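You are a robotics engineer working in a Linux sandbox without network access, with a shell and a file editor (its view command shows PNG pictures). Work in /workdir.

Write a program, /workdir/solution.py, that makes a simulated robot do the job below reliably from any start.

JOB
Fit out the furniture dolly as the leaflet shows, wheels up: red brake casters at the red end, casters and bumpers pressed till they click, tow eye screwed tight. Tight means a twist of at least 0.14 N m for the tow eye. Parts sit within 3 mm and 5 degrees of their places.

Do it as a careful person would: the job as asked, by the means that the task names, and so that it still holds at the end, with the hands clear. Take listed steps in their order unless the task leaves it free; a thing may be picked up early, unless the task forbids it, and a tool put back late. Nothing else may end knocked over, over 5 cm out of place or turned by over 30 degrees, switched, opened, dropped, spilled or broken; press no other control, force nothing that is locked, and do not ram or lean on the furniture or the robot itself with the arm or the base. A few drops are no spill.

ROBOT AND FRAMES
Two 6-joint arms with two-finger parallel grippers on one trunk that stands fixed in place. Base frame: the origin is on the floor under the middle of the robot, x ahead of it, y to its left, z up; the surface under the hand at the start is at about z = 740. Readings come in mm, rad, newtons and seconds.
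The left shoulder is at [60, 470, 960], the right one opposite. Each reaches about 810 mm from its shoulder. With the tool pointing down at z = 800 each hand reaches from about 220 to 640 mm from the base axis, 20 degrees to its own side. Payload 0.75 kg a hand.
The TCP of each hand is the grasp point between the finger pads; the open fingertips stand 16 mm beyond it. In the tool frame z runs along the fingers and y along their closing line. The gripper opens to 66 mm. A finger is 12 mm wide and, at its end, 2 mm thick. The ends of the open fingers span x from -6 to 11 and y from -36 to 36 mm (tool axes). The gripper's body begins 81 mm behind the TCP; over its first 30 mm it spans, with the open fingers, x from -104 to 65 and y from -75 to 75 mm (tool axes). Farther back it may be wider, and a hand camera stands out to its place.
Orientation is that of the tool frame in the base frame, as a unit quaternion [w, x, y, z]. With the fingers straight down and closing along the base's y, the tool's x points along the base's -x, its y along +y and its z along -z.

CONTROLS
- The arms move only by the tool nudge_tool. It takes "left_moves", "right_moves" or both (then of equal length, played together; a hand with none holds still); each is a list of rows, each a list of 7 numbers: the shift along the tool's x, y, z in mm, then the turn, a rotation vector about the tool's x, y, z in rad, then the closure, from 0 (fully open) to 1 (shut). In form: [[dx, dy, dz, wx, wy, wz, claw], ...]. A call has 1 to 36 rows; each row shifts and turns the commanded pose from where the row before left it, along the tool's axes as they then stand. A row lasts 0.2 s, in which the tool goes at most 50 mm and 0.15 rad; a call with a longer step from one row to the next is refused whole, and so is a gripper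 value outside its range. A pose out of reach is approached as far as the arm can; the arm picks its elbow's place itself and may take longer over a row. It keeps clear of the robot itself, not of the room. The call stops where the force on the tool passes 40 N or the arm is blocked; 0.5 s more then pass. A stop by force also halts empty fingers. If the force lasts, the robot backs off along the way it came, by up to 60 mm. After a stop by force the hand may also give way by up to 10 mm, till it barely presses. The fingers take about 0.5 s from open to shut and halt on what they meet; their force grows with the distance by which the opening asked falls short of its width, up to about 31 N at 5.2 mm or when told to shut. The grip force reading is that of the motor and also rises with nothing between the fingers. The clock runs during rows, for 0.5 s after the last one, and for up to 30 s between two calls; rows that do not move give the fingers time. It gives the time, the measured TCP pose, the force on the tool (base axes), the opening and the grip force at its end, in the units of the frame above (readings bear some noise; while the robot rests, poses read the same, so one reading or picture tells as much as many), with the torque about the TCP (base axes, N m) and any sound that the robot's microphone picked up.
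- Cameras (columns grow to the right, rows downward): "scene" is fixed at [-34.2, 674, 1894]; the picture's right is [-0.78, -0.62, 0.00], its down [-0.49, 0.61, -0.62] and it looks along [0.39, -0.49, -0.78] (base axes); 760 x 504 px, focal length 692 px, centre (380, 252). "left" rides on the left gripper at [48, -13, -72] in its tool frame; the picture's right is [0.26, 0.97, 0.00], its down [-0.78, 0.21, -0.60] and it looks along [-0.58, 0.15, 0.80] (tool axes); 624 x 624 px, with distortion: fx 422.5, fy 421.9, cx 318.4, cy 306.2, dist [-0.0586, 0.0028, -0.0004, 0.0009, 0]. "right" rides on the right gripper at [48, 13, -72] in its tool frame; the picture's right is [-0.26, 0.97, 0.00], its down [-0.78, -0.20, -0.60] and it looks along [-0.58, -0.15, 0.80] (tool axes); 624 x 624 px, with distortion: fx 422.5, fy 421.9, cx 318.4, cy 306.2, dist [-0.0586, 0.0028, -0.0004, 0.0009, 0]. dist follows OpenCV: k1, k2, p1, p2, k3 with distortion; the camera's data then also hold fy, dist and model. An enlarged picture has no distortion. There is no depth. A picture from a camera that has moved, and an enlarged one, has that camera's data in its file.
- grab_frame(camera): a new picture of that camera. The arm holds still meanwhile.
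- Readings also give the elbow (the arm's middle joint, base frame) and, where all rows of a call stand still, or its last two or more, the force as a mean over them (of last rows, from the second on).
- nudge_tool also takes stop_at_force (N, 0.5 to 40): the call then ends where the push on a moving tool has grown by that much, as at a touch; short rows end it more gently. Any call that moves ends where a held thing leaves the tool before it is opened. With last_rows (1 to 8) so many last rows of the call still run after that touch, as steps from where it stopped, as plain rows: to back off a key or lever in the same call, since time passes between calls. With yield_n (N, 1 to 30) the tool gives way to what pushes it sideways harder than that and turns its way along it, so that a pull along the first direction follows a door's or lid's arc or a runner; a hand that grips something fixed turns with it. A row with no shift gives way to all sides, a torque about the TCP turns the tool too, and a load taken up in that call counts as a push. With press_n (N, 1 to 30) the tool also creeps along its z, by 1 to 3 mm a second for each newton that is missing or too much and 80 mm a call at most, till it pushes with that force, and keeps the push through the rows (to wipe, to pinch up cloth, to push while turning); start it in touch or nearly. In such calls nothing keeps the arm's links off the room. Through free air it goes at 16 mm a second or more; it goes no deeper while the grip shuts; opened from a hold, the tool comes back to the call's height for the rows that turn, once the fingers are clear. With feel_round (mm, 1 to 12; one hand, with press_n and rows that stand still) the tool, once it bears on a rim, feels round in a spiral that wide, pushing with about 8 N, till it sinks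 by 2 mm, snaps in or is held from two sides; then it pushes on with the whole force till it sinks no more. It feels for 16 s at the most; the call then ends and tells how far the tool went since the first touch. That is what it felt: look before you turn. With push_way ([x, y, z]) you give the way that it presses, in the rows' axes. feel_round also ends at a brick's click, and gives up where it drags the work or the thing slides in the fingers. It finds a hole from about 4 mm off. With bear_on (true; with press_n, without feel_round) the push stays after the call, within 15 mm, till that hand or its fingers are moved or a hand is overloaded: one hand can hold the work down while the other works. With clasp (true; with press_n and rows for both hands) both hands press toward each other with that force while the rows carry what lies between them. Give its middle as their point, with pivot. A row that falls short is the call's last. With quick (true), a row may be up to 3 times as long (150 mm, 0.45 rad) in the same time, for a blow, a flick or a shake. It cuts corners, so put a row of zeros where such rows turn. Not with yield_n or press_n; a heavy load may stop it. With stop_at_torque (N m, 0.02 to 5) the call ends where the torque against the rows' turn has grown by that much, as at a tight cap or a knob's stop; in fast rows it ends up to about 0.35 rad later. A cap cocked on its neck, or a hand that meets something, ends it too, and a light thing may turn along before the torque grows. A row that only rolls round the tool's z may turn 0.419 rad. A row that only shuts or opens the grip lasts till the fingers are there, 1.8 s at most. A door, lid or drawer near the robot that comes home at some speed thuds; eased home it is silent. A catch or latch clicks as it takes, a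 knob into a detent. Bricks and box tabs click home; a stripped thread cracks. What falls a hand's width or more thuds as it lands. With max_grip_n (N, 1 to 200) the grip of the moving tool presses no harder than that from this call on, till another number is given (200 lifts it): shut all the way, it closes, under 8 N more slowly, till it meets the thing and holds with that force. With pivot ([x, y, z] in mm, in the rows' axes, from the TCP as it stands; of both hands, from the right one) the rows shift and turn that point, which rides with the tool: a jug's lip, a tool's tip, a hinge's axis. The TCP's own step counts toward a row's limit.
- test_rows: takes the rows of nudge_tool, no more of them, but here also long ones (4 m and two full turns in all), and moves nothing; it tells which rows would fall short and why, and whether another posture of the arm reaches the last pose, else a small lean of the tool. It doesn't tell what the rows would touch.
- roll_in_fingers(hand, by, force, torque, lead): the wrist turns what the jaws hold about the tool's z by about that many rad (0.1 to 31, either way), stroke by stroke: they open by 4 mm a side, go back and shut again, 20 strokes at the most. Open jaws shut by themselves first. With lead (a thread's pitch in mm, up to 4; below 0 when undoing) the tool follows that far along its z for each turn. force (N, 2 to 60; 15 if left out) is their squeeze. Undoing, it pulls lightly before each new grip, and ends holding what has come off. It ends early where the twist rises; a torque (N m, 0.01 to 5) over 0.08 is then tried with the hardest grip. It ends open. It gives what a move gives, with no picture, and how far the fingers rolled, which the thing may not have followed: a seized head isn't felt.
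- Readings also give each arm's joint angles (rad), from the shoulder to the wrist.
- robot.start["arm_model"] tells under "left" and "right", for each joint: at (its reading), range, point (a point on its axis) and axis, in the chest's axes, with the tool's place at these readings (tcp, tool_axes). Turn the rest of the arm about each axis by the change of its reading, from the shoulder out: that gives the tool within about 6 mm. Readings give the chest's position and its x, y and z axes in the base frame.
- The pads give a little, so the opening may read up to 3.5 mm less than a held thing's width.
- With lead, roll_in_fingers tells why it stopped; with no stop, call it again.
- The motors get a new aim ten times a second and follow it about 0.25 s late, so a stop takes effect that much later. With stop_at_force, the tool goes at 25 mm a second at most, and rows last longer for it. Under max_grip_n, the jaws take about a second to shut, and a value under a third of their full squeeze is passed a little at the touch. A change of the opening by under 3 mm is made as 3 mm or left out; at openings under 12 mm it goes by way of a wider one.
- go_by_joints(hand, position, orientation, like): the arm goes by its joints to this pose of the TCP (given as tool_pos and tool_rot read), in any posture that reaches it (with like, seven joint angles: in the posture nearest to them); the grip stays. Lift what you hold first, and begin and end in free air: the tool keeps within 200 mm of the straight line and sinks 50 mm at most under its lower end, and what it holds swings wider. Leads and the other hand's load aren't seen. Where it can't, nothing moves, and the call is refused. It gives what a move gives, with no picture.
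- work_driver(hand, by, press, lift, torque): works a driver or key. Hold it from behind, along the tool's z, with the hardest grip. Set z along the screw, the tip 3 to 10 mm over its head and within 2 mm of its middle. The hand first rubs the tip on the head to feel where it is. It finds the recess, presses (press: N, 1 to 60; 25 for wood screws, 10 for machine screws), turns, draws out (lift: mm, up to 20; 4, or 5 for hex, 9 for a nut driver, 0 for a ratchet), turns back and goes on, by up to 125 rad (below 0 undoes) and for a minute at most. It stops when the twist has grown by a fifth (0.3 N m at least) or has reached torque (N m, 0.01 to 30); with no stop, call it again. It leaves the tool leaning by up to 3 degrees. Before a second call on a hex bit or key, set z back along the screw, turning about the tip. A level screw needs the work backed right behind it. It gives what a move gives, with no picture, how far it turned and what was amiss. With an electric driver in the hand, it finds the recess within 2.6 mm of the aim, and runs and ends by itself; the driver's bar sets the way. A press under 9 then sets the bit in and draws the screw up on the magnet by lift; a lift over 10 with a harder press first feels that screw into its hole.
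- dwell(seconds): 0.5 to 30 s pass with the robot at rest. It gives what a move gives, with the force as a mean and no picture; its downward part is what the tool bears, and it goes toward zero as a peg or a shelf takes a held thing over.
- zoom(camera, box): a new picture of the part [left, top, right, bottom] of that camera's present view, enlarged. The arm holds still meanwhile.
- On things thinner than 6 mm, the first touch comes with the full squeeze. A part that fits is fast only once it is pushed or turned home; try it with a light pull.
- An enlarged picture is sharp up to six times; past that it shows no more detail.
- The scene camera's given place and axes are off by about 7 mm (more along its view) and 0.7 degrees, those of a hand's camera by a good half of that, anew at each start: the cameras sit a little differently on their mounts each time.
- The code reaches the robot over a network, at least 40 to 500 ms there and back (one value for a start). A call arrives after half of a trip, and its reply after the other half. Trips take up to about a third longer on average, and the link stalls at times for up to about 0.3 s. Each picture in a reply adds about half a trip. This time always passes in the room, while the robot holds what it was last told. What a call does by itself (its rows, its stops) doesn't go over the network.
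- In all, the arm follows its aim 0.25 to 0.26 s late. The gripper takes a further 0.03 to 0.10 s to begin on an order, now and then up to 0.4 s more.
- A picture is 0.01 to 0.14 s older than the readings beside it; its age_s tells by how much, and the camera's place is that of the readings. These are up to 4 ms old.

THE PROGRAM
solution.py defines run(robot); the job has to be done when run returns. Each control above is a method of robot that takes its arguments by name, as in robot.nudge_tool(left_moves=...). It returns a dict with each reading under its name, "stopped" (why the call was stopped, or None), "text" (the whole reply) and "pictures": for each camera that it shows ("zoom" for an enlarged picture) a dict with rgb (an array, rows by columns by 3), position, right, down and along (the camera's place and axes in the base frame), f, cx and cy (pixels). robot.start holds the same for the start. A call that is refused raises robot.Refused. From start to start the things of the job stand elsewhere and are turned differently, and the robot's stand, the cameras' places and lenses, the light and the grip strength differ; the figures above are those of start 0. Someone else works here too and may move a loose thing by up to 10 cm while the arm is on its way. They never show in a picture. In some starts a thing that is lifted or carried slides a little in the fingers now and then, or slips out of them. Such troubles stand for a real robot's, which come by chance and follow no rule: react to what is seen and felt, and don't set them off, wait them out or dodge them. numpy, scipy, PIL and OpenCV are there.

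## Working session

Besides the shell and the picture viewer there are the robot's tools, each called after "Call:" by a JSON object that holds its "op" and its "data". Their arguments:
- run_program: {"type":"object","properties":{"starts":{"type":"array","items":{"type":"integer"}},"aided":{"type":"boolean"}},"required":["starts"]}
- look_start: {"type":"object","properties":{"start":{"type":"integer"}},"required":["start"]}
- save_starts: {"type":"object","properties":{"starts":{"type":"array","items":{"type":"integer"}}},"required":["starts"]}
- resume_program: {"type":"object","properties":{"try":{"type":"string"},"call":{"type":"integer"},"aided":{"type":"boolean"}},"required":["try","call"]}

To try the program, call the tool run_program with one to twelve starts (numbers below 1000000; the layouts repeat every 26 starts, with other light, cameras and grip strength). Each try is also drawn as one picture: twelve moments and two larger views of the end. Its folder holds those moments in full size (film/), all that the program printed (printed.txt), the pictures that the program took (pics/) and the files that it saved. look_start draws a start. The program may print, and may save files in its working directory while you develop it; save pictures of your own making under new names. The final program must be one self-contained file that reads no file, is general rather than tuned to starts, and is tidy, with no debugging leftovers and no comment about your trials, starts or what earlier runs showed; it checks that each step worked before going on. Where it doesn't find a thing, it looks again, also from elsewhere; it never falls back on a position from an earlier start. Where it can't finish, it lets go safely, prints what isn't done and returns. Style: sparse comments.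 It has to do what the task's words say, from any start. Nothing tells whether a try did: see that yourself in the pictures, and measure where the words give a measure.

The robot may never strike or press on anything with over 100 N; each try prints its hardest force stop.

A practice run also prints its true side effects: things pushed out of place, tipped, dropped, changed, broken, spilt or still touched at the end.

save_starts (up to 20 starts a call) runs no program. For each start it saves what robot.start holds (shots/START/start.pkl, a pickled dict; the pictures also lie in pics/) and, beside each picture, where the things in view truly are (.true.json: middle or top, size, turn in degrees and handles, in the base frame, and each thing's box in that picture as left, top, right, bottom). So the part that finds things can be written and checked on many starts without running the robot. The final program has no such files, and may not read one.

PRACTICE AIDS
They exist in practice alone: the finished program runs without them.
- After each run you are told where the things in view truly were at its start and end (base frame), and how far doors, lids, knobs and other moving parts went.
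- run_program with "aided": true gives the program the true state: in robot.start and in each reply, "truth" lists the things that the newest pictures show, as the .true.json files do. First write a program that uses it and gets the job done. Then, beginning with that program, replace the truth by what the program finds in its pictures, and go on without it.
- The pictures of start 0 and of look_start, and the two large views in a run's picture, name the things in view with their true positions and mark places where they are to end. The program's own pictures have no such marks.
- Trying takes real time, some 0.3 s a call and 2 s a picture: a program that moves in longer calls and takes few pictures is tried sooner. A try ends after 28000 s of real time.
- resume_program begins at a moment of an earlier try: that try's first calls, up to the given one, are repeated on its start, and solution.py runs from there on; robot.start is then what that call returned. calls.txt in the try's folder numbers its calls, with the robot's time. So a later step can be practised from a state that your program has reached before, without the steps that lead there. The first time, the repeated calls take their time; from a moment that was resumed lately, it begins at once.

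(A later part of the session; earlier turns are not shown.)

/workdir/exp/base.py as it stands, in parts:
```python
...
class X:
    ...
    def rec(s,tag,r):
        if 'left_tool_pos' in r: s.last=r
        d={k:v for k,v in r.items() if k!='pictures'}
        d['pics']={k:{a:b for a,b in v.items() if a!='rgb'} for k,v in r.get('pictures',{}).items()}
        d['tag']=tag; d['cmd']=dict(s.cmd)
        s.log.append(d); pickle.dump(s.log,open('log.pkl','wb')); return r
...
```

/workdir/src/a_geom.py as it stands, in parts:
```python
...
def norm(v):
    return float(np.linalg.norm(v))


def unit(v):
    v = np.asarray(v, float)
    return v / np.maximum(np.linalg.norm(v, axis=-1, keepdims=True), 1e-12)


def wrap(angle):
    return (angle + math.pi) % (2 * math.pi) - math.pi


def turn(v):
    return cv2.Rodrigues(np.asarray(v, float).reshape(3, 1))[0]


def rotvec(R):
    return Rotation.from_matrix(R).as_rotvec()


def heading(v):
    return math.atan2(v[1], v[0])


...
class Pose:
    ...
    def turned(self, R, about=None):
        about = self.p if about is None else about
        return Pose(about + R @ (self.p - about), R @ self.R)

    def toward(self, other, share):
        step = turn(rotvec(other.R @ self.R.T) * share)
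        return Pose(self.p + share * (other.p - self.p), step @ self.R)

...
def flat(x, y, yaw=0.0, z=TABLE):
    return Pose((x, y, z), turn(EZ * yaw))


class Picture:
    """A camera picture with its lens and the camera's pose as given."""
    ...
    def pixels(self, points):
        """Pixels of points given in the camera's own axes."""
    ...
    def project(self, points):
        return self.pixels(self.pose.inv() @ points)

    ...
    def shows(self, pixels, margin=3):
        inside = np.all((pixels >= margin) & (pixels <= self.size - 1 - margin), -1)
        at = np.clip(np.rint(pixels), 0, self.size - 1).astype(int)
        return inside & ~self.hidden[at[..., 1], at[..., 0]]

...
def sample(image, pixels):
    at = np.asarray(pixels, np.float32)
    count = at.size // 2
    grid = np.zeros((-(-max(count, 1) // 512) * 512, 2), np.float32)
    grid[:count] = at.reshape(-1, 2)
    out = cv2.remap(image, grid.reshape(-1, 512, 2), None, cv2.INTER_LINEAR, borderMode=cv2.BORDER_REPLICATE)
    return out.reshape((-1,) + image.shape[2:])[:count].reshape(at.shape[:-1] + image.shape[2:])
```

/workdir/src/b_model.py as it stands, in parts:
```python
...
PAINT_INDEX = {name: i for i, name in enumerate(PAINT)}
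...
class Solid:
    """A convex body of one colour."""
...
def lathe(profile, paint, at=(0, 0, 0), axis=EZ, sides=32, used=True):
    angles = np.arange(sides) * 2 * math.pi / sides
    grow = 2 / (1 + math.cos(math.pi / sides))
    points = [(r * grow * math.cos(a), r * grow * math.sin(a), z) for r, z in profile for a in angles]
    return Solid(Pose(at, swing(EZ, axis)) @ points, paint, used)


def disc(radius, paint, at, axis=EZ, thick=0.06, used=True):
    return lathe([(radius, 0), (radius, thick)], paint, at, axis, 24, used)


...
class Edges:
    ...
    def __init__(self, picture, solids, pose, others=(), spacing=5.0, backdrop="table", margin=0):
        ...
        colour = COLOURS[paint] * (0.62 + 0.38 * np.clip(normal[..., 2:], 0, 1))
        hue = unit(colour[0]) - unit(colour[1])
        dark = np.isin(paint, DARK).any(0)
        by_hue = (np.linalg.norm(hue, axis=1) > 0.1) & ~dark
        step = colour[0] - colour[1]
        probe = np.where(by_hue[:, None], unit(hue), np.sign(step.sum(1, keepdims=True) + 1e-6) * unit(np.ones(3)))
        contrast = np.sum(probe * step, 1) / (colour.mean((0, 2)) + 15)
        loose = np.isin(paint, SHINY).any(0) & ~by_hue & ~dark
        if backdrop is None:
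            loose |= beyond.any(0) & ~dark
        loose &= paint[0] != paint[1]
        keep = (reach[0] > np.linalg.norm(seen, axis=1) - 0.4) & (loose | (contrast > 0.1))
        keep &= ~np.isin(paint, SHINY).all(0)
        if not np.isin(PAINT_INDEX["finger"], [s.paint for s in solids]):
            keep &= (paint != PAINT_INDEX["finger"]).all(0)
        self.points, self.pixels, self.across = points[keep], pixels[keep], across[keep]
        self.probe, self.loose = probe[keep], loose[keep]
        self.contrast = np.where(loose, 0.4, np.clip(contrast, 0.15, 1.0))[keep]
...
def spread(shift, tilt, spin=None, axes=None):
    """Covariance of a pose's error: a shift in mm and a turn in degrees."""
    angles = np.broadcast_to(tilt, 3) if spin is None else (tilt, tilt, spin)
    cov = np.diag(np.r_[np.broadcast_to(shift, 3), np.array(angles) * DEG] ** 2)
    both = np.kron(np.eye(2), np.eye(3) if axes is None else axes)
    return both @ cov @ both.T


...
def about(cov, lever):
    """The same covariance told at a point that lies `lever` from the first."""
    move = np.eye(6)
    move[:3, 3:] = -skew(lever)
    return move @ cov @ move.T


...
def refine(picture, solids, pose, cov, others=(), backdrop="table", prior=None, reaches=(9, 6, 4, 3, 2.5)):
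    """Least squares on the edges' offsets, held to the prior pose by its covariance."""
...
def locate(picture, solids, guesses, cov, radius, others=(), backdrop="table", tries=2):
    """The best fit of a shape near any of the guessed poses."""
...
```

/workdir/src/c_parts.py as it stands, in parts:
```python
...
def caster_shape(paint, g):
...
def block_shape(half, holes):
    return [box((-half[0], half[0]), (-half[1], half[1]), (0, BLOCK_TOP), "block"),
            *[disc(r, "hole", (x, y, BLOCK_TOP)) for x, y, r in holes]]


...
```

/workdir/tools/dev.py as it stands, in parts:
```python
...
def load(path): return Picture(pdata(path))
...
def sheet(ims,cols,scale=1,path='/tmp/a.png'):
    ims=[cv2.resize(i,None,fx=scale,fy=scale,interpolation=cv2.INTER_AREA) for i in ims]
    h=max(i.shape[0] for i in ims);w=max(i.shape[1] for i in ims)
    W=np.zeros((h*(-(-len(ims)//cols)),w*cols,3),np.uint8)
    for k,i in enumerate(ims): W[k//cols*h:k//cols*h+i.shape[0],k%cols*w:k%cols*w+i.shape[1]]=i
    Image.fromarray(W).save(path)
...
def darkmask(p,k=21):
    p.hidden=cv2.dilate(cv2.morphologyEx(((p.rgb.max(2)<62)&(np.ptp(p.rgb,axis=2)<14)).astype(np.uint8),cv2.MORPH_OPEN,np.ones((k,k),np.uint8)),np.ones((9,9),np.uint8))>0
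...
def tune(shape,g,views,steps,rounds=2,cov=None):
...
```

View /tmp/a.png

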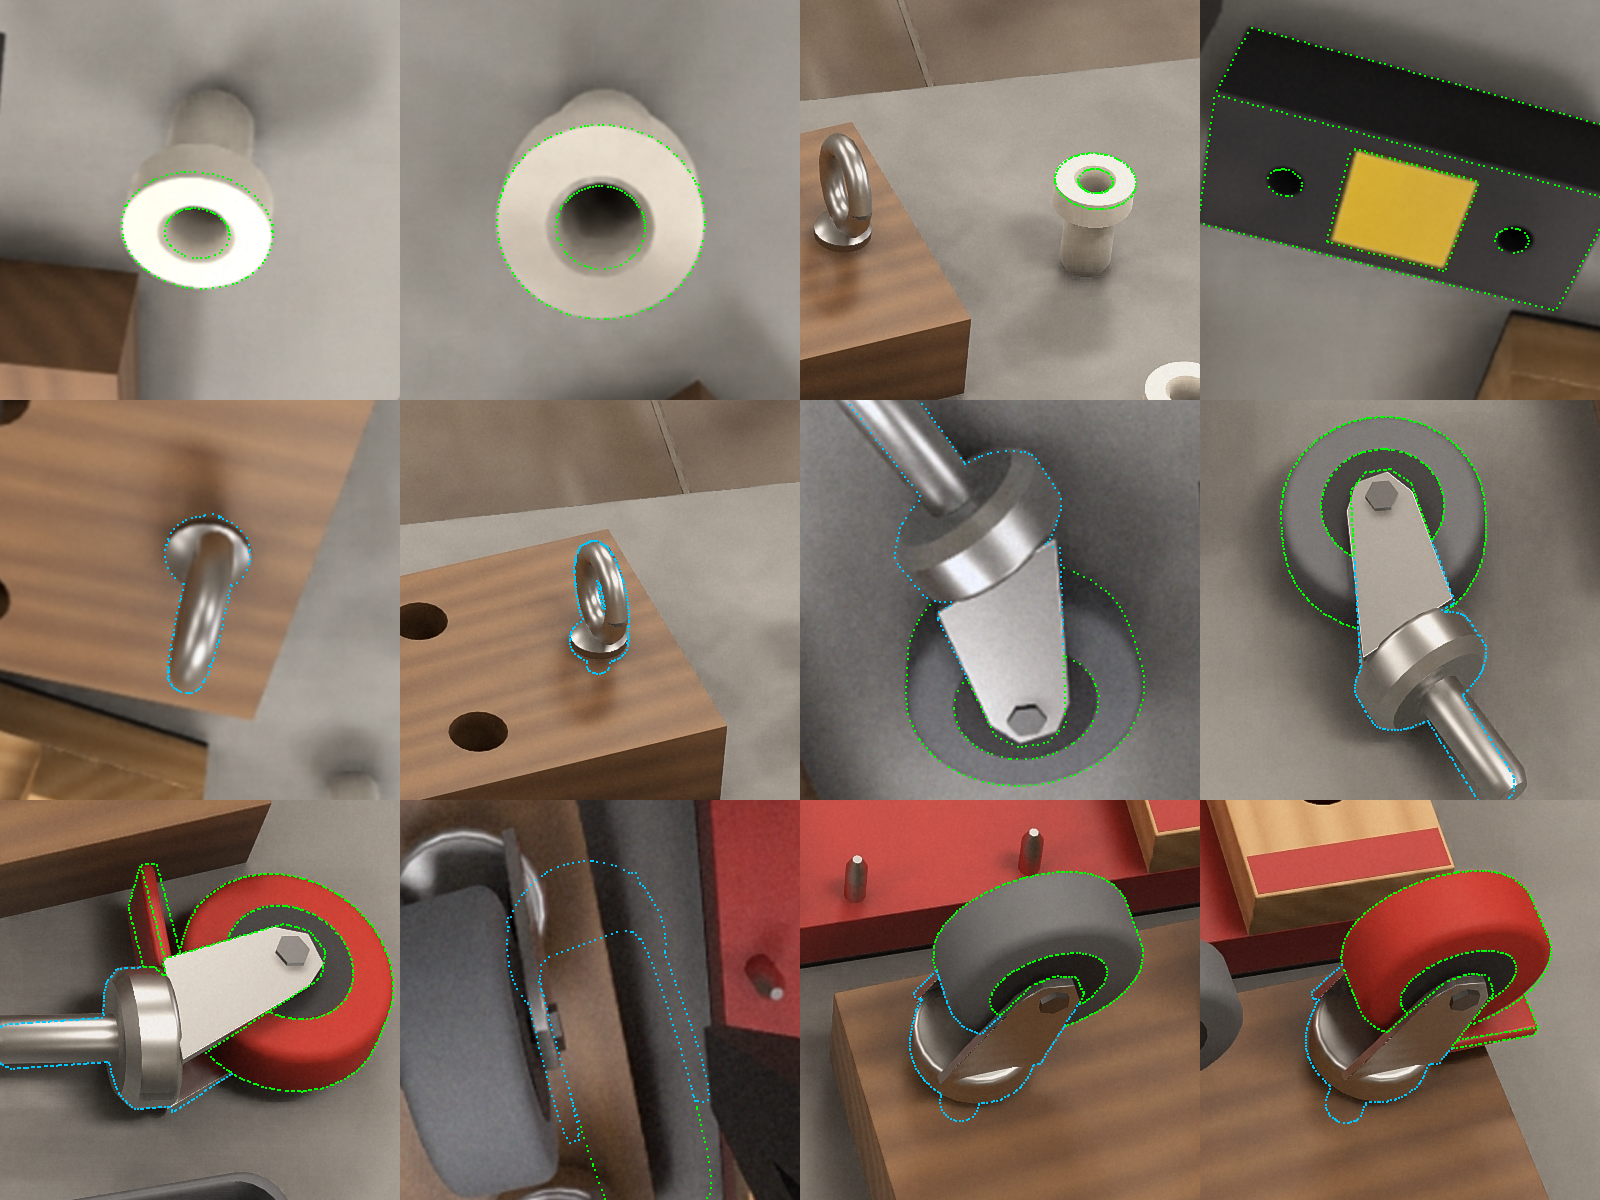

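```bash
cd /workdir; python3 - <<'E'
s=open('src/b_model.py').read()
s=s.replace("""        if backdrop is None:
""","""        loose |= (paint == PAINT_INDEX["white"]).any(0) & ~by_hue & (contrast < 0.2)
        if backdrop is None:
""")
open('src/b_model.py','w').write(s)
E
cat > /tmp/t2.py <<'E'
exec(open('/workdir/tools/dev.py').read())
V=pickle.load(open('/tmp/V.pkl','rb'));V={k:[list(v) for v in vs] for k,vs in V.items()}
which=sys.argv[1]
if which=='a':
    gb=dict(R=14,h=10,b=7,r=9,c=1.5,ch=3); tune(bushing_shape,gb,V['bush'],dict(b=.2,h=.4,r=.2,c=.4,ch=.5),3)
    gm=dict(h=26,lx=12,ly=12,r=3.5,hx=0); tune(bumper_shape,gm,V['bump'],dict(h=.3,lx=.2,ly=.2,r=.15,hx=.2),2)
    BB=lambda g:block_shape((55,80),[(x*g['x'],y,g['r']) for x in(-1,1) for y in(g['y0'],g['y1'])]+[(0,55,4.5)])
    gk=dict(x=28,y0=-52,y1=0,r=9.5); tune(BB,gk,V['bb'],dict(x=.8,y0=.8,y1=1,r=.2),3)
    ge=dict(cr=10,ch=3,sr=4,R=15,r=4,z=21); tune(eye_shape,ge,V['eye'],dict(cr=.2,ch=.3,R=.2,r=.15,z=.3),2,cov=spread(.5,.5))
    F=flat(458,9,-89*DEG);views=[]
    for f,h,q,tp,tR,cp,cR in pickle.load(open('/tmp/fits12.pkl','rb')):
        p=load(f);darkmask(p);p.pose=Pose(cp,cR);views.append([p,F,()])
    tune(frame_shape,dict(bt=21.5,pad=2,pr=3,ph=15,px=152),views,dict(bt=.25,pad=.4,pr=.15,ph=.4,px=.25),2)
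else:
    gc=dict(az=43,w=9,f=2.5,b0=-13,b1=13,ch=12,pr=8,hub=15,cc=2,sr=5,py=13,pex=40,pey=10,pz0=13,pz1=17)
    vs=[v for i,v in enumerate(V['red']) ]
    tune(lambda g:caster_shape('red',g),gc,vs,dict(az=.3,w=.25,f=.4,b0=.4,b1=.4,ch=.3,pr=.3,hub=.2,cc=.3,sr=.15,py=.3,pex=.4,pey=.4,pz0=.3,pz1=.3),3)
    tune(lambda g:caster_shape('grey',g),gc,[V['grey'][i] for i in(2,3,4,6,7)],dict(az=.3,w=.25,f=.4,b0=.4,b1=.4,ch=.3,pr=.3,hub=.2,cc=.3,sr=.15,py=.3),2)
E
export OMP_NUM_THREADS=1; python3 /tmp/t2.py a > /tmp/o1 & python3 /tmp/t2.py b > /tmp/o2; wait; cat /tmp/o1 /tmp/o2
```

```text
{'R': 14, 'h': 10.19, 'b': 6.2, 'r': 9.1, 'c': 2.68, 'ch': 2.43}
{'R': 14, 'h': 10.22, 'b': 6.13, 'r': 9.07, 'c': 4.28, 'ch': 2.49}
{'R': 14, 'h': 10.26, 'b': 6.06, 'r': 9.06, 'c': 2.68, 'ch': 2.63}
{'h': 25.84, 'lx': 12.32, 'ly': 12.26, 'r': 3.94, 'hx': -0.06}
{'h': 25.86, 'lx': 12.29, 'ly': 12.31, 'r': 3.91, 'hx': -0.04}
{'x': 29.98, 'y0': -55.2, 'y1': -0.02, 'r': 9.84}
{'x': 29.99, 'y0': -55.17, 'y1': -0.03, 'r': 9.82}
{'x': 29.99, 'y0': -55.16, 'y1': -0.02, 'r': 9.82}
{'cr': 9.77, 'ch': 2.2, 'sr': 4, 'R': 14.93, 'r': 3.8, 'z': 21.16}
{'cr': 9.71, 'ch': 2.29, 'sr': 4, 'R': 14.49, 'r': 3.59, 'z': 21.61}
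{'bt': 20.5, 'pad': 1.83, 'pr': 2.49, 'ph': 16.6, 'px': 153.0}
{'bt': 20.92, 'pad': 1.59, 'pr': 1.89, 'ph': 17.35, 'px': 152.53}
{'az': 42.97, 'w': 8.96, 'f': 2.56, 'b0': -13.21, 'b1': 13.06, 'ch': 11.75, 'pr': 7.7, 'hub': 15.04, 'cc': 2.27, 'sr': 4.82, 'py': 12.92, 'pex': 39.91, 'pey': 10.4, 'pz0': 12.73, 'pz1': 15.8}
{'az': 42.94, 'w': 8.94, 'f': 2.61, 'b0': -13.7, 'b1': 13.1, 'ch': 12.04, 'pr': 7.63, 'hub': 15.05, 'cc': 2.24, 'sr': 4.63, 'py': 12.88, 'pex': 39.69, 'pey': 10.55, 'pz0': 12.43, 'pz1': 15.75}
{'az': 42.91, 'w': 8.93, 'f': 2.62, 'b0': -13.67, 'b1': 13.13, 'ch': 12.1, 'pr': 7.59, 'hub': 15.04, 'cc': 2.27, 'sr': 4.65, 'py': 12.79, 'pex': 39.43, 'pey': 10.62, 'pz0': 12.31, 'pz1': 15.73}
{'az': 42.94, 'w': 9.08, 'f': 2.44, 'b0': -13.68, 'b1': 13.26, 'ch': 12.0, 'pr': 7.56, 'hub': 15.02, 'cc': 1.9, 'sr': 4.78, 'py': 12.63, 'pex': 39.43, 'pey': 10.62, 'pz0': 12.31, 'pz1': 15.73}
{'az': 42.93, 'w': 9.1, 'f': 2.36, 'b0': -13.67, 'b1': 13.33, 'ch': 11.84, 'pr': 7.59, 'hub': 15.02, 'cc': 1.86, 'sr': 4.59, 'py': 12.62, 'pex': 39.43, 'pey': 10.62, 'pz0': 12.31, 'pz1': 15.73}
```

```bash
cd /workdir; cat > /tmp/t.py <<'E'
exec(open('/workdir/tools/dev.py').read())
ims=[]
for s in range(12):
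    p=Picture(pickle.load(open(f'shots/{s}/start.pkl','rb'))['pictures']['scene'])
    X,Y=np.meshgrid(np.arange(900,150,-2.5),np.arange(600,-600,-2.5),indexing='ij')
    uv=p.project(np.stack([X,Y,0*X+740],-1)); im=(sample(p.rgb,uv)*p.shows(uv)[...,None]).astype(np.uint8)
    for x in range(200,900,100): im[int((900-x)/2.5),::5]=(0,255,255)
    for y in range(-500,600,100): im[::5,int((600-y)/2.5)]=(0,255,255) if y else (255,0,0)
    cv2.putText(im,str(s),(3,15),0,.6,(255,255,0)); ims.append(im)
sheet(ims,3)
E
python3 /tmp/t.py
```

```text
(no output)
```

View /tmp/a.png

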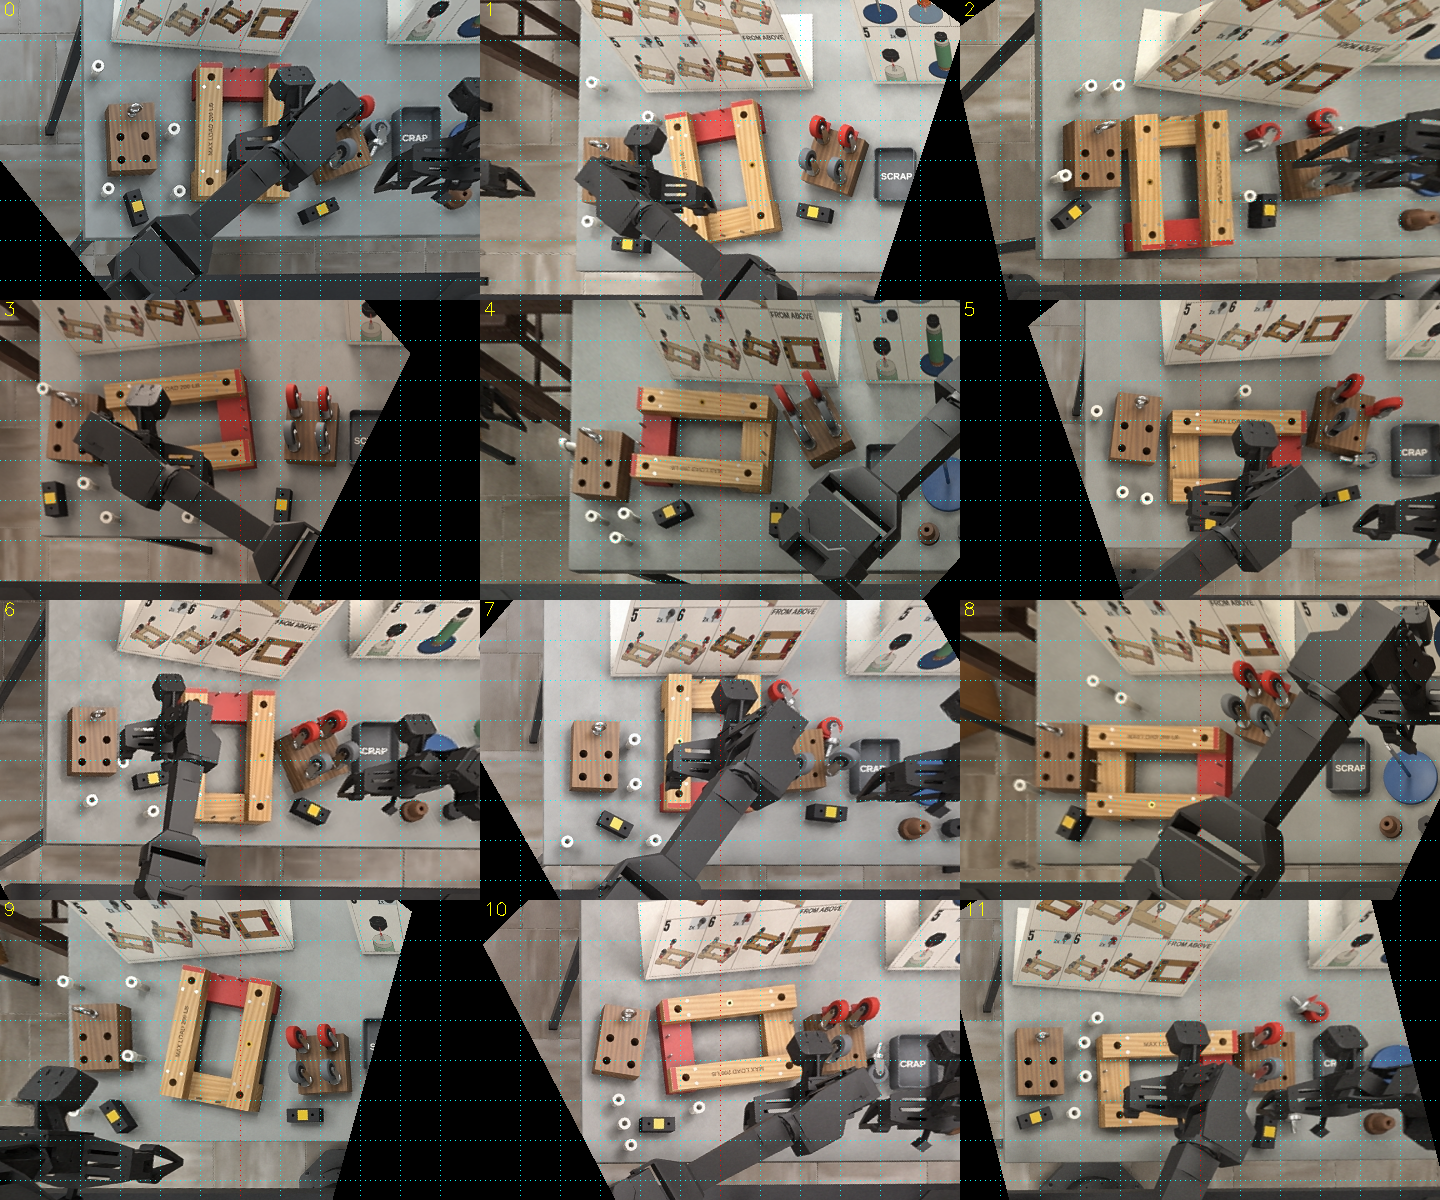

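```bash
cd /workdir
cat > src/c_parts.py <<'E'


# ---------------------------------------------------------------- the things, in their own axes (mm)

RAIL_TOP, BAR_TOP, BLOCK_TOP = 40.0, 21.0, 34.0
FLANGE, SHANK, STEM, EYE_SHANK = 10.0, 28.0, 30.0, 11.0
SOCKETS = [vec(x, y, RAIL_TOP) for x in (-125, 125) for y in (-82.5, 82.5)]
INSERT = vec(0, -82.5, RAIL_TOP)
PIN_X, PIN_Y, PIN_HEIGHT = 152.3, 24.0, 17.0
AXLE = vec(12, 0, 43)


def frame_shape():
    solids = [disc(8, "brass", INSERT, used=False), disc(4.15, "hole", INSERT, thick=0.12)]
    for side in (-1, 1):
        solids += [box((-160, 160), (55 * side, 110 * side), (BAR_TOP, RAIL_TOP), "wood"),
                   box((90 * side, 160 * side), (-110, 110), (2, BAR_TOP), "red" if side > 0 else "wood"),
                   box((91 * side, 159 * side), (-109, 109), (0, 2), "void", used=False),
                   box((147.5, 159), (56.5 * side, 108.5 * side), (RAIL_TOP, RAIL_TOP + 0.06), "red")]
        for end in (-1, 1):
            solids += [disc(4, "screw", (101 * end, y * side, RAIL_TOP), thick=0.5) for y in (65.5, 99.5)]
            solids.append(lathe([(3, 0), (3, PIN_HEIGHT - 4), (1.5, PIN_HEIGHT)], "steel",
                                (PIN_X * end, PIN_Y * side, BAR_TOP), sides=12, used=False))
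    return solids + [disc(9.25, "hole", socket) for socket in SOCKETS]


def bushing_shape():
    return [lathe([(14, 0), (14, FLANGE)], "white"), disc(7, "bore", (0, 0, FLANGE)),
            lathe([(6.5, -SHANK), (9, 2.5 - SHANK), (9, 0)], "white")]


def bumper_shape():
    return [box((-17, 17), (-40, 40), (0, 25.8), "black"), box((-12.2, 12.2), (-12.2, 12.2), (25.8, 26), "yellow"),
            *[disc(3.9, "void", (0, y, 25.8)) for y in (-PIN_Y, PIN_Y)]]


def caster_shape(paint):
    tread = [(22.5, -9), (24.25, -8.25), (25, -6.5), (25, 6.5), (24.25, 8.25), (22.5, 9)]
    plate = [(-13.5, 12), (13.2, 12)] + [(AXLE[0] + 7.6 * math.cos(a), AXLE[2] + 7.6 * math.sin(a))
                                         for a in np.arange(5) * math.pi / 4]
    solids = [lathe(tread, paint, AXLE, EY), lathe([(15, -9.2), (15, 9.2)], "hub", AXLE, EY),
              lathe([(14, 0), (16, 2), (16, 10), (14, 12)], "steel"),
              lathe([(3, -STEM), (4.8, 3 - STEM), (4.8, 0)], "steel", sides=16)]
    solids += [Solid([(x, side * y, z) for x, z in plate for y in (10.8, 12.8)], "steel") for side in (-1, 1)]
    return solids + [box((12, 39.5), (-10.5, 10.5), (12.4, 15.7), "red")] * (paint == "red")


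def eye_shape():
    ring = [[((14.9 + 3.9 * math.cos(b)) * math.cos(a), 3.9 * math.sin(b), 21.2 + (14.9 + 3.9 * math.cos(b)) * math.sin(a))
             for b in np.arange(12) * math.pi / 6] for a in np.arange(21) * math.pi / 10]
    return [lathe([(9.9, 0), (9.9, 2.6)], "steel"), lathe([(3, -EYE_SHANK), (4, 1 - EYE_SHANK), (4, 0)], "steel", sides=16),
            *[Solid(a + b, "steel") for a, b in zip(ring, ring[1:])]]


def block_shape(half, holes, radius):
    return [box((-half[0], half[0]), (-half[1], half[1]), (0, BLOCK_TOP), "block"),
            *[disc(radius, "hole", hole) for hole in holes]]


def finger_shapes(opening):
    wedge = [(8.4, -0.07, 16), (-1.6, -0.07, 16), (8.3, 1.85, 16), (-1.6, 1.85, 16),
             (22.7, 7.2, -36), (-19.9, 4.9, -36), (18.9, 24.25, -36), (-19.9, 24.25, -36)]
    return [Solid([(x, side * (opening / 2 + y), z) for x, y, z in wedge], "finger") for side in (-1, 1)]


def carriage_shapes(opening):
    return [box((-26, 25), (side * (opening / 2 + 5), side * (opening / 2 + 60)), (-58, -30), "finger", used=False)
            for side in (-1, 1)]


BUSHING_HOLES = [vec(x, y, BLOCK_TOP) for x in (-30, 30) for y in (-55, 0)]
EYE_HOLE = vec(0, 55, BLOCK_TOP)
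CASTER_HOLES = [vec(x, y, BLOCK_TOP) for x in (-35, 35) for y in (-45, 45)]
SHAPES = {"frame": frame_shape(), "bushing": bushing_shape(), "bumper": bumper_shape(), "eye": eye_shape(),
          "plain caster": caster_shape("grey"), "brake caster": caster_shape("red"),
          "bushing block": block_shape((55, 80), BUSHING_HOLES, 9.8),
          "caster block": block_shape((60, 70), CASTER_HOLES, 5.4)}
E
cat > src/d_arm.py <<'E'


# ---------------------------------------------------------------- one arm

JOINTS = [0, 1, 3, 4, 5, 6]
OPENING = 66.0
COMPLIANCE = vec(15, 10.5, 6.5, 60, 15.6, 100) / 1000   # rad per N m
DRAG_UP = vec(0.17, 1.25, 1.0, 0.03, 0.26, 0.02)        # N m that a joint takes to move on
DRAG_DOWN = vec(0.17, 2.05, 1.25, 0.03, 0.26, 0.02)


class Arm:
    """Kinematics and readings of one arm. Poses are true ones, by the calibration, unless called read."""

    def __init__(self, name, start):
        model, self.name = start["arm_model"][name], name
        self.limits = np.array(model["range"])[JOINTS]
        self.points = np.array(model["point"])[JOINTS] + start["chest position"]
        self.axes, self.rest = unit(np.array(model["axis"])[JOINTS]), np.array(model["at"])[JOINTS]
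        self.end = Pose(np.add(model["tcp"], start["chest position"]), Rotation.from_matrix(np.array(model["tool_axes"]).T).as_matrix())
        self.points, self.axes, self.end = self.chain(np.zeros(6))
        self.rest = np.zeros(6)
        self.shoulder = self.points[1]
        self.signs = np.sign(self.axes[:, 1] + self.axes[:, 2])
        upper = self.points[2] - self.shoulder
        self.upper, self.crook = norm(upper), math.atan2(upper[0], upper[2])
        self.fore, self.hand = norm(self.points[4] - self.points[2]), norm(self.end.p - self.points[4])
        self.errors = np.zeros(15)   # joint offsets, shift of the stand, shift and turn of the camera
        self.claw = 0.0
        self.read(start)
        self.given_mount = self.read_pose.inv() @ Picture(start["pictures"][name]).given

    def chain(self, q):
        moved, points, axes = Pose(), [], []
        for point, axis, angle in zip(self.points, self.axes, q - self.rest):
            points.append(moved @ point)
            axes.append(moved.R @ axis)
            moved = moved @ Pose().turned(turn(axis * angle), point)
        return np.array(points), np.array(axes), moved @ self.end

    def forward(self, q):
        return self.chain(q)[2]

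    def jacobian(self, q, point=None):
        points, axes, tool = self.chain(q)
        return np.vstack([np.cross(axes, (tool.p if point is None else point) - points).T, axes.T])

    def tool_at(self, q, errors=None):
        errors = self.errors if errors is None else errors
        return self.forward(q + errors[:6]).moved(errors[6:9])

    def mount(self, errors=None):
        errors = self.errors if errors is None else errors
        return self.given_mount @ Pose(errors[9:12], turn(errors[12:]))

    @property
    def tool(self):
        return self.tool_at(self.q)

    def stretch(self, pose):
        """Distance from the shoulder to the wrist with the tool at this pose."""
        return norm(pose @ vec(0, 0, -self.hand) - self.shoulder - self.errors[6:9])

    def solve(self, pose, near=None, strict=True):
        """Joint readings for a pose, elbow up. Out of reach: None, or unless strict the nearest that it gets."""
        wrist = pose @ vec(0, 0, -self.hand) - self.shoulder - self.errors[6:9]
        span = min(norm(wrist), self.upper + self.fore - 1.5)
        azimuth, dip = heading(wrist), math.atan2(math.hypot(*wrist[:2]), wrist[2])
        bend = math.acos(np.clip((span ** 2 - self.upper ** 2 - self.fore ** 2) / (2 * self.upper * self.fore), -1, 1))
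        lean = dip - math.atan2(self.fore * math.sin(bend), self.upper + self.fore * math.cos(bend))
        rest = (turn(EZ * azimuth) @ turn(EY * (lean + bend))).T @ pose.R
        roll, pitch = heading(rest[:, 2]), math.acos(np.clip(rest[2, 2], -1, 1))
        spin = math.atan2(rest[2, 1], -rest[2, 0])
        options = [vec(azimuth, lean - self.crook, bend + self.crook, wrap(roll + flip), pitch * (-1 if flip else 1),
                       wrap(spin + flip)) * self.signs - self.errors[:6] for flip in (0, math.pi)]
        if near is None:
            q = min(options, key=lambda q: abs(q[3]))
        else:
            q = min((near + wrap(q - near) for q in options), key=lambda q: np.abs(q - near)[3:].sum())
        inside = np.all(np.abs(q - self.limits.mean(1)) < np.ptp(self.limits, axis=1) / 2 - 0.06)
        return q if not strict or (inside and norm(wrist) <= span) else None

    def read(self, reply):
        w, x, y, z = reply[self.name + "_tool_rot"]
        self.q = np.array(reply[self.name + "_joint angles"])[JOINTS]
        self.settle_on(Pose(reply[self.name + "_tool_pos"], Rotation.from_quat([x, y, z, w]).as_matrix()))
        self.opening = reply[self.name + "_grip_width"]
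        self.force = np.array(reply[self.name + "_contact_force"])
        wrench = np.r_[self.force / 1000, reply[self.name + "_torque"]]
        self.torques = self.jacobian(self.q, self.read_pose @ vec(0, 0, -self.hand)).T @ wrench

    def settle_on(self, read_pose):
        """Sharpen the rounded joint readings with a reading of the tool's pose."""
        weights = vec(1, 1, 1, 200, 200, 200)
        J = self.jacobian(self.q) * weights[:, None]
        miss = gap(read_pose, self.forward(self.q)) * weights
        self.q = self.q + np.linalg.solve(J.T @ J + 400 * np.eye(6), J.T @ miss)
        self.read_pose = read_pose

    def line(self, q_from, q_to):
        """Joint readings along a straight line of the TCP, a row apart."""
        a, b = self.tool_at(q_from), self.tool_at(q_to)
        sweep = np.abs(q_to - q_from)
        steps = math.ceil(max(norm(b.p - a.p) / 28, norm(rotvec(b.R @ a.R.T)) / 0.13, sweep.max() / 0.16, 1))
        path = []
        for share in np.arange(1, steps) / steps:
            blend = q_from + share * (q_to - q_from)
            path.append(self.solve(Pose(a.p + share * (b.p - a.p), self.tool_at(blend).R), blend, strict=False))
        return path + [q_to]

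    def aims(self, path, push=None):
        """What to command so that the soft joints follow a path, and at its end push with a force."""
        held, at = self.torques.copy(), self.q.copy()
        aims = [self.q - held * COMPLIANCE]
        for q in path:
            moving = np.abs(q - at) > (0.0008, 0.0015, 0.0015, 0.003, 0.002, 0.004)
            held = np.where(moving, np.where(q > at, -DRAG_UP, DRAG_DOWN), held)
            at = np.where(moving, q, at)
            aims.append(at - held * COMPLIANCE)
        return aims

    def rows(self, aims, claw=None):
        self.claw = self.claw if claw is None else claw
        poses, rows = [self.forward(q) for q in aims], []
        for a, b in zip(poses, poses[1:]):
            parts = math.ceil(max(norm(b.p - a.p) / 48, norm(rotvec(a.R.T @ b.R)) / 0.145, 1))
            for k in range(parts):
                step = a.toward(b, k / parts).inv() @ a.toward(b, (k + 1) / parts)
                rows.append([*map(float, step.p), *map(float, rotvec(step.R)), float(self.claw)])
        return rows

    def still(self, count):
        return [[0.0] * 6 + [float(self.claw)]] * count
E
cat > src/e_body.py <<'E'


# ---------------------------------------------------------------- both arms, the cameras and their calibration

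def downward(yaw, tilt=0.0):
    """Fingers down with the camera looking along `yaw`; a tilt swings the fingers that way too."""
    return turn(EZ * yaw) @ turn(-EY * tilt) @ np.diag([-1.0, 1.0, -1.0])


def outline_mask(picture, scene, margin):
    mask = np.zeros(picture.hidden.shape, np.uint8)
    for solids, pose in scene:
        for solid in solids:
            ends = picture.pose.inv() @ pose @ solid.ends
            seen = (ends[:, :1] + np.linspace(0, 1, 9)[:, None] * (ends[:, 1:] - ends[:, :1])).reshape(-1, 3)
            seen = seen[np.all(np.abs(seen[:, :2]) < 1.5 * seen[:, 2:], 1)]
            if len(seen) > 2:
                cv2.fillConvexPoly(mask, cv2.convexHull(np.rint(picture.pixels(seen)).astype(np.int32)), 1)
    return cv2.dilate(mask, np.ones((2 * margin + 1,) * 2, np.uint8)) > 0


def colour_cast(picture):
    """Gains that make the picture's plain grey surfaces grey."""
    rgb = picture.rgb[::4, ::4].reshape(-1, 3)
    rgb = rgb[(rgb.min(1) > 60) & (rgb.max(1) < 245)]
    gains = np.ones(3)
    for width in (0.3, 0.15, 0.08):
        tint = rgb * gains / (rgb * gains).mean(1, keepdims=True)
        plain = np.ptp(tint, axis=1) < width
        if plain.sum() > 300:
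            gains /= np.median(tint[plain], 0)
    return gains.astype(np.float32)


class Body:
    ARM_DOUBT = np.r_[vec(0.8, 1, 1.2, 2.5, 2.5, 2.5) * DEG, [6] * 3, 3, 3, 4.5, [0.3 * DEG] * 3]
    SCENE_DOUBT = np.r_[5, 5, 9, [0.5 * DEG] * 3]
    FRAME_DOUBT = vec(60, 60, 15 * DEG)
    SLOTS = {"left": slice(0, 15), "right": slice(15, 30), "scene": slice(30, 36), "frame": slice(36, 39)}

    def __init__(self, robot):
        self.robot = robot
        self.arms = {name: Arm(name, robot.start) for name in HANDS}
        self.state = np.zeros(39)
        self.cov = np.diag(np.r_[self.ARM_DOUBT, self.ARM_DOUBT, self.SCENE_DOUBT, self.FRAME_DOUBT] ** 2)
        for name, arm in self.arms.items():
            arm.errors = self.state[self.SLOTS[name]]
        self.gains = {name: colour_cast(Picture(data)) for name, data in robot.start["pictures"].items()}
        self.heard = []

    @property
    def frame(self):
        return flat(*self.state[self.SLOTS["frame"]])

    def reset_frame(self, pose, shift, spin):
        slot = self.SLOTS["frame"]
        self.state[slot] = (*pose.p[:2], pose.yaw)
        self.cov[slot], self.cov[:, slot] = 0, 0
        self.cov[slot, slot] = np.diag(vec(shift, shift, spin * DEG) ** 2)

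    def call(self, control, **arguments):
        reply = getattr(self.robot, control)(**arguments)
        if "left_tool_pos" in reply:
            for arm in self.arms.values():
                arm.read(reply)
        return reply

    def play(self, arm, rows, **options):
        for first in range(0, len(rows), 36):
            reply = self.call("nudge_tool", **{arm.name + "_moves": rows[first:first + 36]}, **options)
            if reply["stopped"]:
                break
        return reply

    def follow(self, arm, targets, claw=None, **options):
        """Straight lines through poses or joint readings."""
        path = [arm.q]
        for target in targets:
            q = arm.solve(target, path[-1], strict=False) if isinstance(target, Pose) else target
            path += arm.line(path[-1], q)
        return self.play(arm, arm.rows(arm.aims(path[1:]), claw) + arm.still(2), **options)

    def trim(self, arm, pose, sideways=0.6, upright=1.5, tries=4):
        """Work off what is left between the tool and a pose nearby."""
        for _ in range(tries):
            miss = gap(pose, arm.tool)
            askew = norm(miss[3:]) > 0.8 * DEG
            if norm(miss[:2]) < sideways and abs(miss[2]) < upright and not askew:
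                return True
            if abs(miss[2]) < upright:
                miss[2] = 0
            q = arm.solve(Pose(arm.tool.p + miss[:3], pose.R), arm.q, strict=False)
            if not askew and norm(miss[:3]) < 4:
                J = arm.jacobian(arm.q)[:3, :3]
                q = arm.q + np.r_[np.linalg.solve(J.T @ J + 200 * np.eye(3), J.T @ miss[:3]), 0, 0, 0]
            self.play(arm, arm.rows(arm.aims([q])) + arm.still(2))
        return norm((pose.p - arm.tool.p)[:2]) < 2 * sideways

    def grip(self, arm, claw, **options):
        arm.claw = claw
        return self.play(arm, arm.still(3), **options)

    def camera_pose(self, picture, state):
        errors = state[self.SLOTS[picture.camera]]
        if picture.camera == "scene":
            return picture.given @ Pose(errors[:3], turn(errors[3:]))
        arm = self.arms[picture.camera]
        return arm.tool_at(picture.q, errors) @ arm.mount(errors)

    def develop(self, camera, data):
        picture = Picture(data)
        picture.camera = camera
        picture.rgb *= self.gains[camera]
        if camera != "scene":
            arm = self.arms[camera]
            arm.settle_on(picture.given @ arm.given_mount.inv())
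            picture.q, picture.opening = arm.q, arm.opening
        self.aim(picture)
        return picture

    def aim(self, picture):
        """Give a picture its camera's pose by the present calibration."""
        picture.pose = self.camera_pose(picture, self.state)
        if picture.camera != "scene":
            picture.tool = picture.pose @ self.arms[picture.camera].mount().inv()
            hand = finger_shapes(picture.opening) + carriage_shapes(picture.opening)
            picture.hidden = outline_mask(picture, [(hand, picture.tool)], 4)

    def photo(self, camera, box=None):
        if box is None:
            return self.develop(camera, self.call("grab_frame", camera=camera)["pictures"][camera])
        return self.develop(camera, self.call("zoom", camera=camera, box=[int(v) for v in box])["pictures"]["zoom"])

    def learn(self, picture, fit, placed, noise):
        """Kalman update from a fit of something whose pose follows from the state."""
        def miss(state):
            return gap(picture.pose @ self.camera_pose(picture, state).inv() @ placed(state), fit.pose)

        information = np.linalg.solve(np.eye(6) + fit.information @ noise, fit.information)
        before, state = self.state.copy(), self.state.copy()
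        for _ in range(2):
            left = miss(state)
            H = np.stack([(miss(state + 1e-5 * e) - left) / 1e-5 for e in np.eye(len(state))], 1)
            gain = self.cov @ H.T @ np.linalg.solve(np.eye(6) + information @ H @ self.cov @ H.T, information)
            innovation = H @ (state - before) - left
            state = before + gain @ innovation
        surprise = innovation @ np.linalg.solve(np.eye(6) + information @ H @ self.cov @ H.T, information) @ innovation
        return state, self.cov - gain @ H @ self.cov, surprise

    def accept(self, state, cov):
        self.state[:], self.cov = state, (cov + cov.T) / 2

    def calibrate_mount(self, picture):
        """Find how the camera sits on its mount from the open fingers that it sees."""
        arm, slot = self.arms[picture.camera], self.SLOTS[picture.camera]
        picture.hidden = ~outline_mask(picture, [([box((-45, 45), (-75, 75), (-14, 36), "finger")], picture.tool)], 0)
        picture.hidden[440:] = True
        cov = about(spread(4, 0.3), picture.tool.p - picture.pose.p)
        fit = locate(picture, finger_shapes(picture.opening), [picture.tool], cov, 56)
        if fit.score > 0.4:
            self.accept(*self.learn(picture, fit, lambda state: arm.tool_at(picture.q, state[slot]), spread(0.3, 1.0))[:2])
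        self.aim(picture)
        return fit
E
cat > exp/spy.py <<'E'

import pickle, time as _time
np.set_printoptions(precision=1, suppress=True, linewidth=220)
class Spy:
    def __init__(s, robot):
        s.robot, s.start, s.Refused, s.n, s.log = robot, robot.start, robot.Refused, 0, []
        s.note('start', {}, robot.start)
    def note(s, name, kw, r):
        d = {k: v for k, v in r.items() if k != 'pictures'}
        d['pics'] = {k: {a: b for a, b in v.items() if a != 'rgb'} for k, v in r.get('pictures', {}).items()}
        with open('log.pkl', 'ab') as f: pickle.dump((name, kw, d), f)
        s.last = r
        if 'truth' in r: s.truth = r['truth']
    def __getattr__(s, name):
        def f(**kw):
            r = getattr(s.robot, name)(**kw); s.n += 1; s.note(name, kw, r)
            return r
        return f
def extra(r):
    return ' | '.join(l for l in r['text'].split('\n') if not l.startswith(('t:', 'left_', 'right_', 'chest', 'left joints', 'right joints')))
def thing(robot, name, near=None):
    T = [t for t in robot.start['truth'] if t['name'] == name]
    return min(T, key=lambda t: norm(np.subtract(t['centre'][:2], near))) if near is not None else T[0]
def see_frame(b, h, radius=60, learn=True, tag=''):
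    p = b.photo(h); F = b.frame
    cov = about(spread(10, 4), F.p - p.pose.p)
    fit = locate(p, SHAPES['frame'], [F.turned(turn(p.pose.R[:, 2] * a * DEG), p.pose.p) for a in ((-3, 0, 3) if radius > 30 else (0,))], cov, radius, tries=3)
    fit = refine(p, SHAPES['frame'], fit.pose, cov, prior=F)
    st, cv, su = b.learn(p, fit, lambda s: flat(*s[36:]), about(spread(0.5, 0.15), F.p - p.tool.p))
    g = gap(F @ fit.pose.inv() @ p.tool, p.tool)
    print(tag, h, 'frame fit %.2f %d surprise %.1f' % (fit.score, fit.count, su), 'tool err', g[:3], np.round(g[3:] / DEG, 2).tolist())
    if learn and fit.score > .4: b.accept(st, cv)
    return p, fit
def setup(robot, hands=HANDS):
    b = Body(robot); t = thing(robot, 'dolly frame')
    b.reset_frame(flat(*t['centre'][:2], t['yaw'] * DEG), 1, .5)
    for h in HANDS:
        f = b.calibrate_mount(b.develop(h, robot.start['pictures'][h])); print(h, 'mount', f.score, f.count, b.arms[h].errors[9:12])
    for h, s in zip(HANDS, (1, -1)): b.follow(b.arms[h], [Pose((330, 400 * s, 980), downward(0))])
    for h, s in zip(HANDS, (1, -1)):
        if h not in hands: continue
        a = b.arms[h]
        for p, yaw, t in [((380, 120, 930), -20, 0), ((500, 130, 900), -130, 0), ((370, 0, 900), 50, 12)]:
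            P = Pose(np.multiply(p, (1, s, 1)), downward(yaw * s * DEG, t * DEG))
            r = b.follow(a, [a.solve(P)]); print('   miss', gap(a.tool, P)[:3], gap(a.tool, P)[3:] / DEG); see_frame(b, h)
        print(h, a.errors[:6] / DEG, a.errors[6:12], a.errors[12:] / DEG)
        b.follow(a, [a.solve(Pose((330, 400 * s, 980), downward(0)))])
    return b
E
cat > exp/e1.py <<'E'
def run(robot):
    robot = Spy(robot); b = setup(robot, ['left']); a = b.arms['left']; F = b.frame
    rng = np.random.default_rng(0)
    P = Pose((400, 100, 850), downward(-40 * DEG)); b.follow(a, [a.solve(P)])
    for k in range(8):
        P = P.moved(rng.normal(size=3) * (3, 3, 2)) if k % 4 else Pose((400 + 12 * k, 100, 850), downward(-40 * DEG))
        b.follow(a, [P]); m = gap(a.tool, P); n = robot.n; b.trim(a, P); print('first', m[:3], m[3:] / DEG, 'trim', robot.n - n, gap(a.tool, P)[:3], gap(a.tool, P)[3:] / DEG)
    b.grip(a, 1)
    P = Pose(F @ vec(-60, -82.5, 40 + 16 + 6), downward(-45 * DEG)); b.follow(a, [P.moved(EZ * 40), P]); b.trim(a, P); see_frame(b, 'left', 30, False)
    for mode in ('press_n', 'joint'):
        b.follow(a, [P]); b.trim(a, P)
        if mode == 'press_n':
            for f in (5, 15, 28):
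                r = b.play(a, a.still(12), press_n=f, bear_on=True); m = gap(a.tool, P)
                print(mode, f, 't', r['t'], m[:3], m[3:] / DEG, 'F', a.force, 'tau', a.torques.round(2).tolist(), extra(r)); see_frame(b, 'left', 30, False)
        else:
            b.follow(a, [P.moved(-EZ * 7)]); last = 0
            for f in (0, 5, 10, 15, 20, 25, 30):
                q0, t0 = a.q.copy(), a.torques.copy(); J = a.jacobian(a.q); dq = COMPLIANCE * (J[:3].T @ vec(0, 0, last - f) / 1000); last = f
                c = a.aims([])[0]; r = b.play(a, a.rows([c, c + dq]) + a.still(3)); m = gap(a.tool, P)
                print(mode, f, m[:3], m[3:] / DEG, 'F', a.force, 'de', (a.q - q0 - dq) * 1000, 'dtau', (a.torques - t0).round(2).tolist(), extra(r))
            see_frame(b, 'left', 30, False)
        r = b.follow(a, [P.moved(EZ * 15)]); print('back', gap(a.tool, P)[:3], gap(a.tool, P)[3:] / DEG, a.force)
    for j in range(6):
        for sg in (1, 1, -1, -1, -1):
            q0, t0 = a.q.copy(), a.torques.copy(); dq = np.eye(6)[j] * sg * (.012, .025, .02, .02, .015, .03)[j]
            c = a.aims([])[0]; b.play(a, a.rows([c, c + dq]) + a.still(4))
            print('j', j, 'dq %.0f moved %.1f de %.1f tau %.3f -> %.3f' % (dq[j] * 1e3, (a.q - q0)[j] * 1e3, (a.q - q0 - dq)[j] * 1e3, t0[j], a.torques[j]))
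E
cat > tools/mk.sh <<'E'
#!/bin/bash
cd /workdir; cat src/[a-x]_*.py exp/spy.py "$@" > solution.py; python3 -m py_compile solution.py
E
chmod +x tools/mk.sh; tools/mk.sh exp/e1.py
cat > /tmp/t.py <<'E'
exec(open('/workdir/tools/dev.py').read())
class R: pass
ims=[]
for s in range(13):
    R.start=pickle.load(open(f'shots/{s}/start.pkl','rb'));b=Body(R)
    for h in HANDS:
        a=b.arms[h];P=Pose((400,0,850),downward(1,.3));q=a.solve(P)
        p=b.develop(h,R.start['pictures'][h]);f=b.calibrate_mount(p)
        print(s,h,np.abs(gap(a.tool_at(q),P)).max().round(3),'%.2f %d'%(f.score,f.count),a.errors[9:12],a.errors[12:]/DEG,b.gains[h])
E
python3 /tmp/t.py
```

```text
Traceback (most recent call last):
  File "/tmp/t.py", line 9, in <module>
    print(s,h,np.abs(gap(a.tool_at(q),P)).max().round(3),'%.2f %d'%(f.score,f.count),a.errors[9:12],a.errors[12:]/DEG,b.gains[h])
                         ~~~~~~~~~^^^
  File "/workdir/src/d_arm.py", line 50, in tool_at
    return self.forward(q + errors[:6]).moved(errors[6:9])
                        ~~^~~~~~~~~~~~
TypeError: unsupported operand type(s) for +: 'NoneType' and 'float'
```

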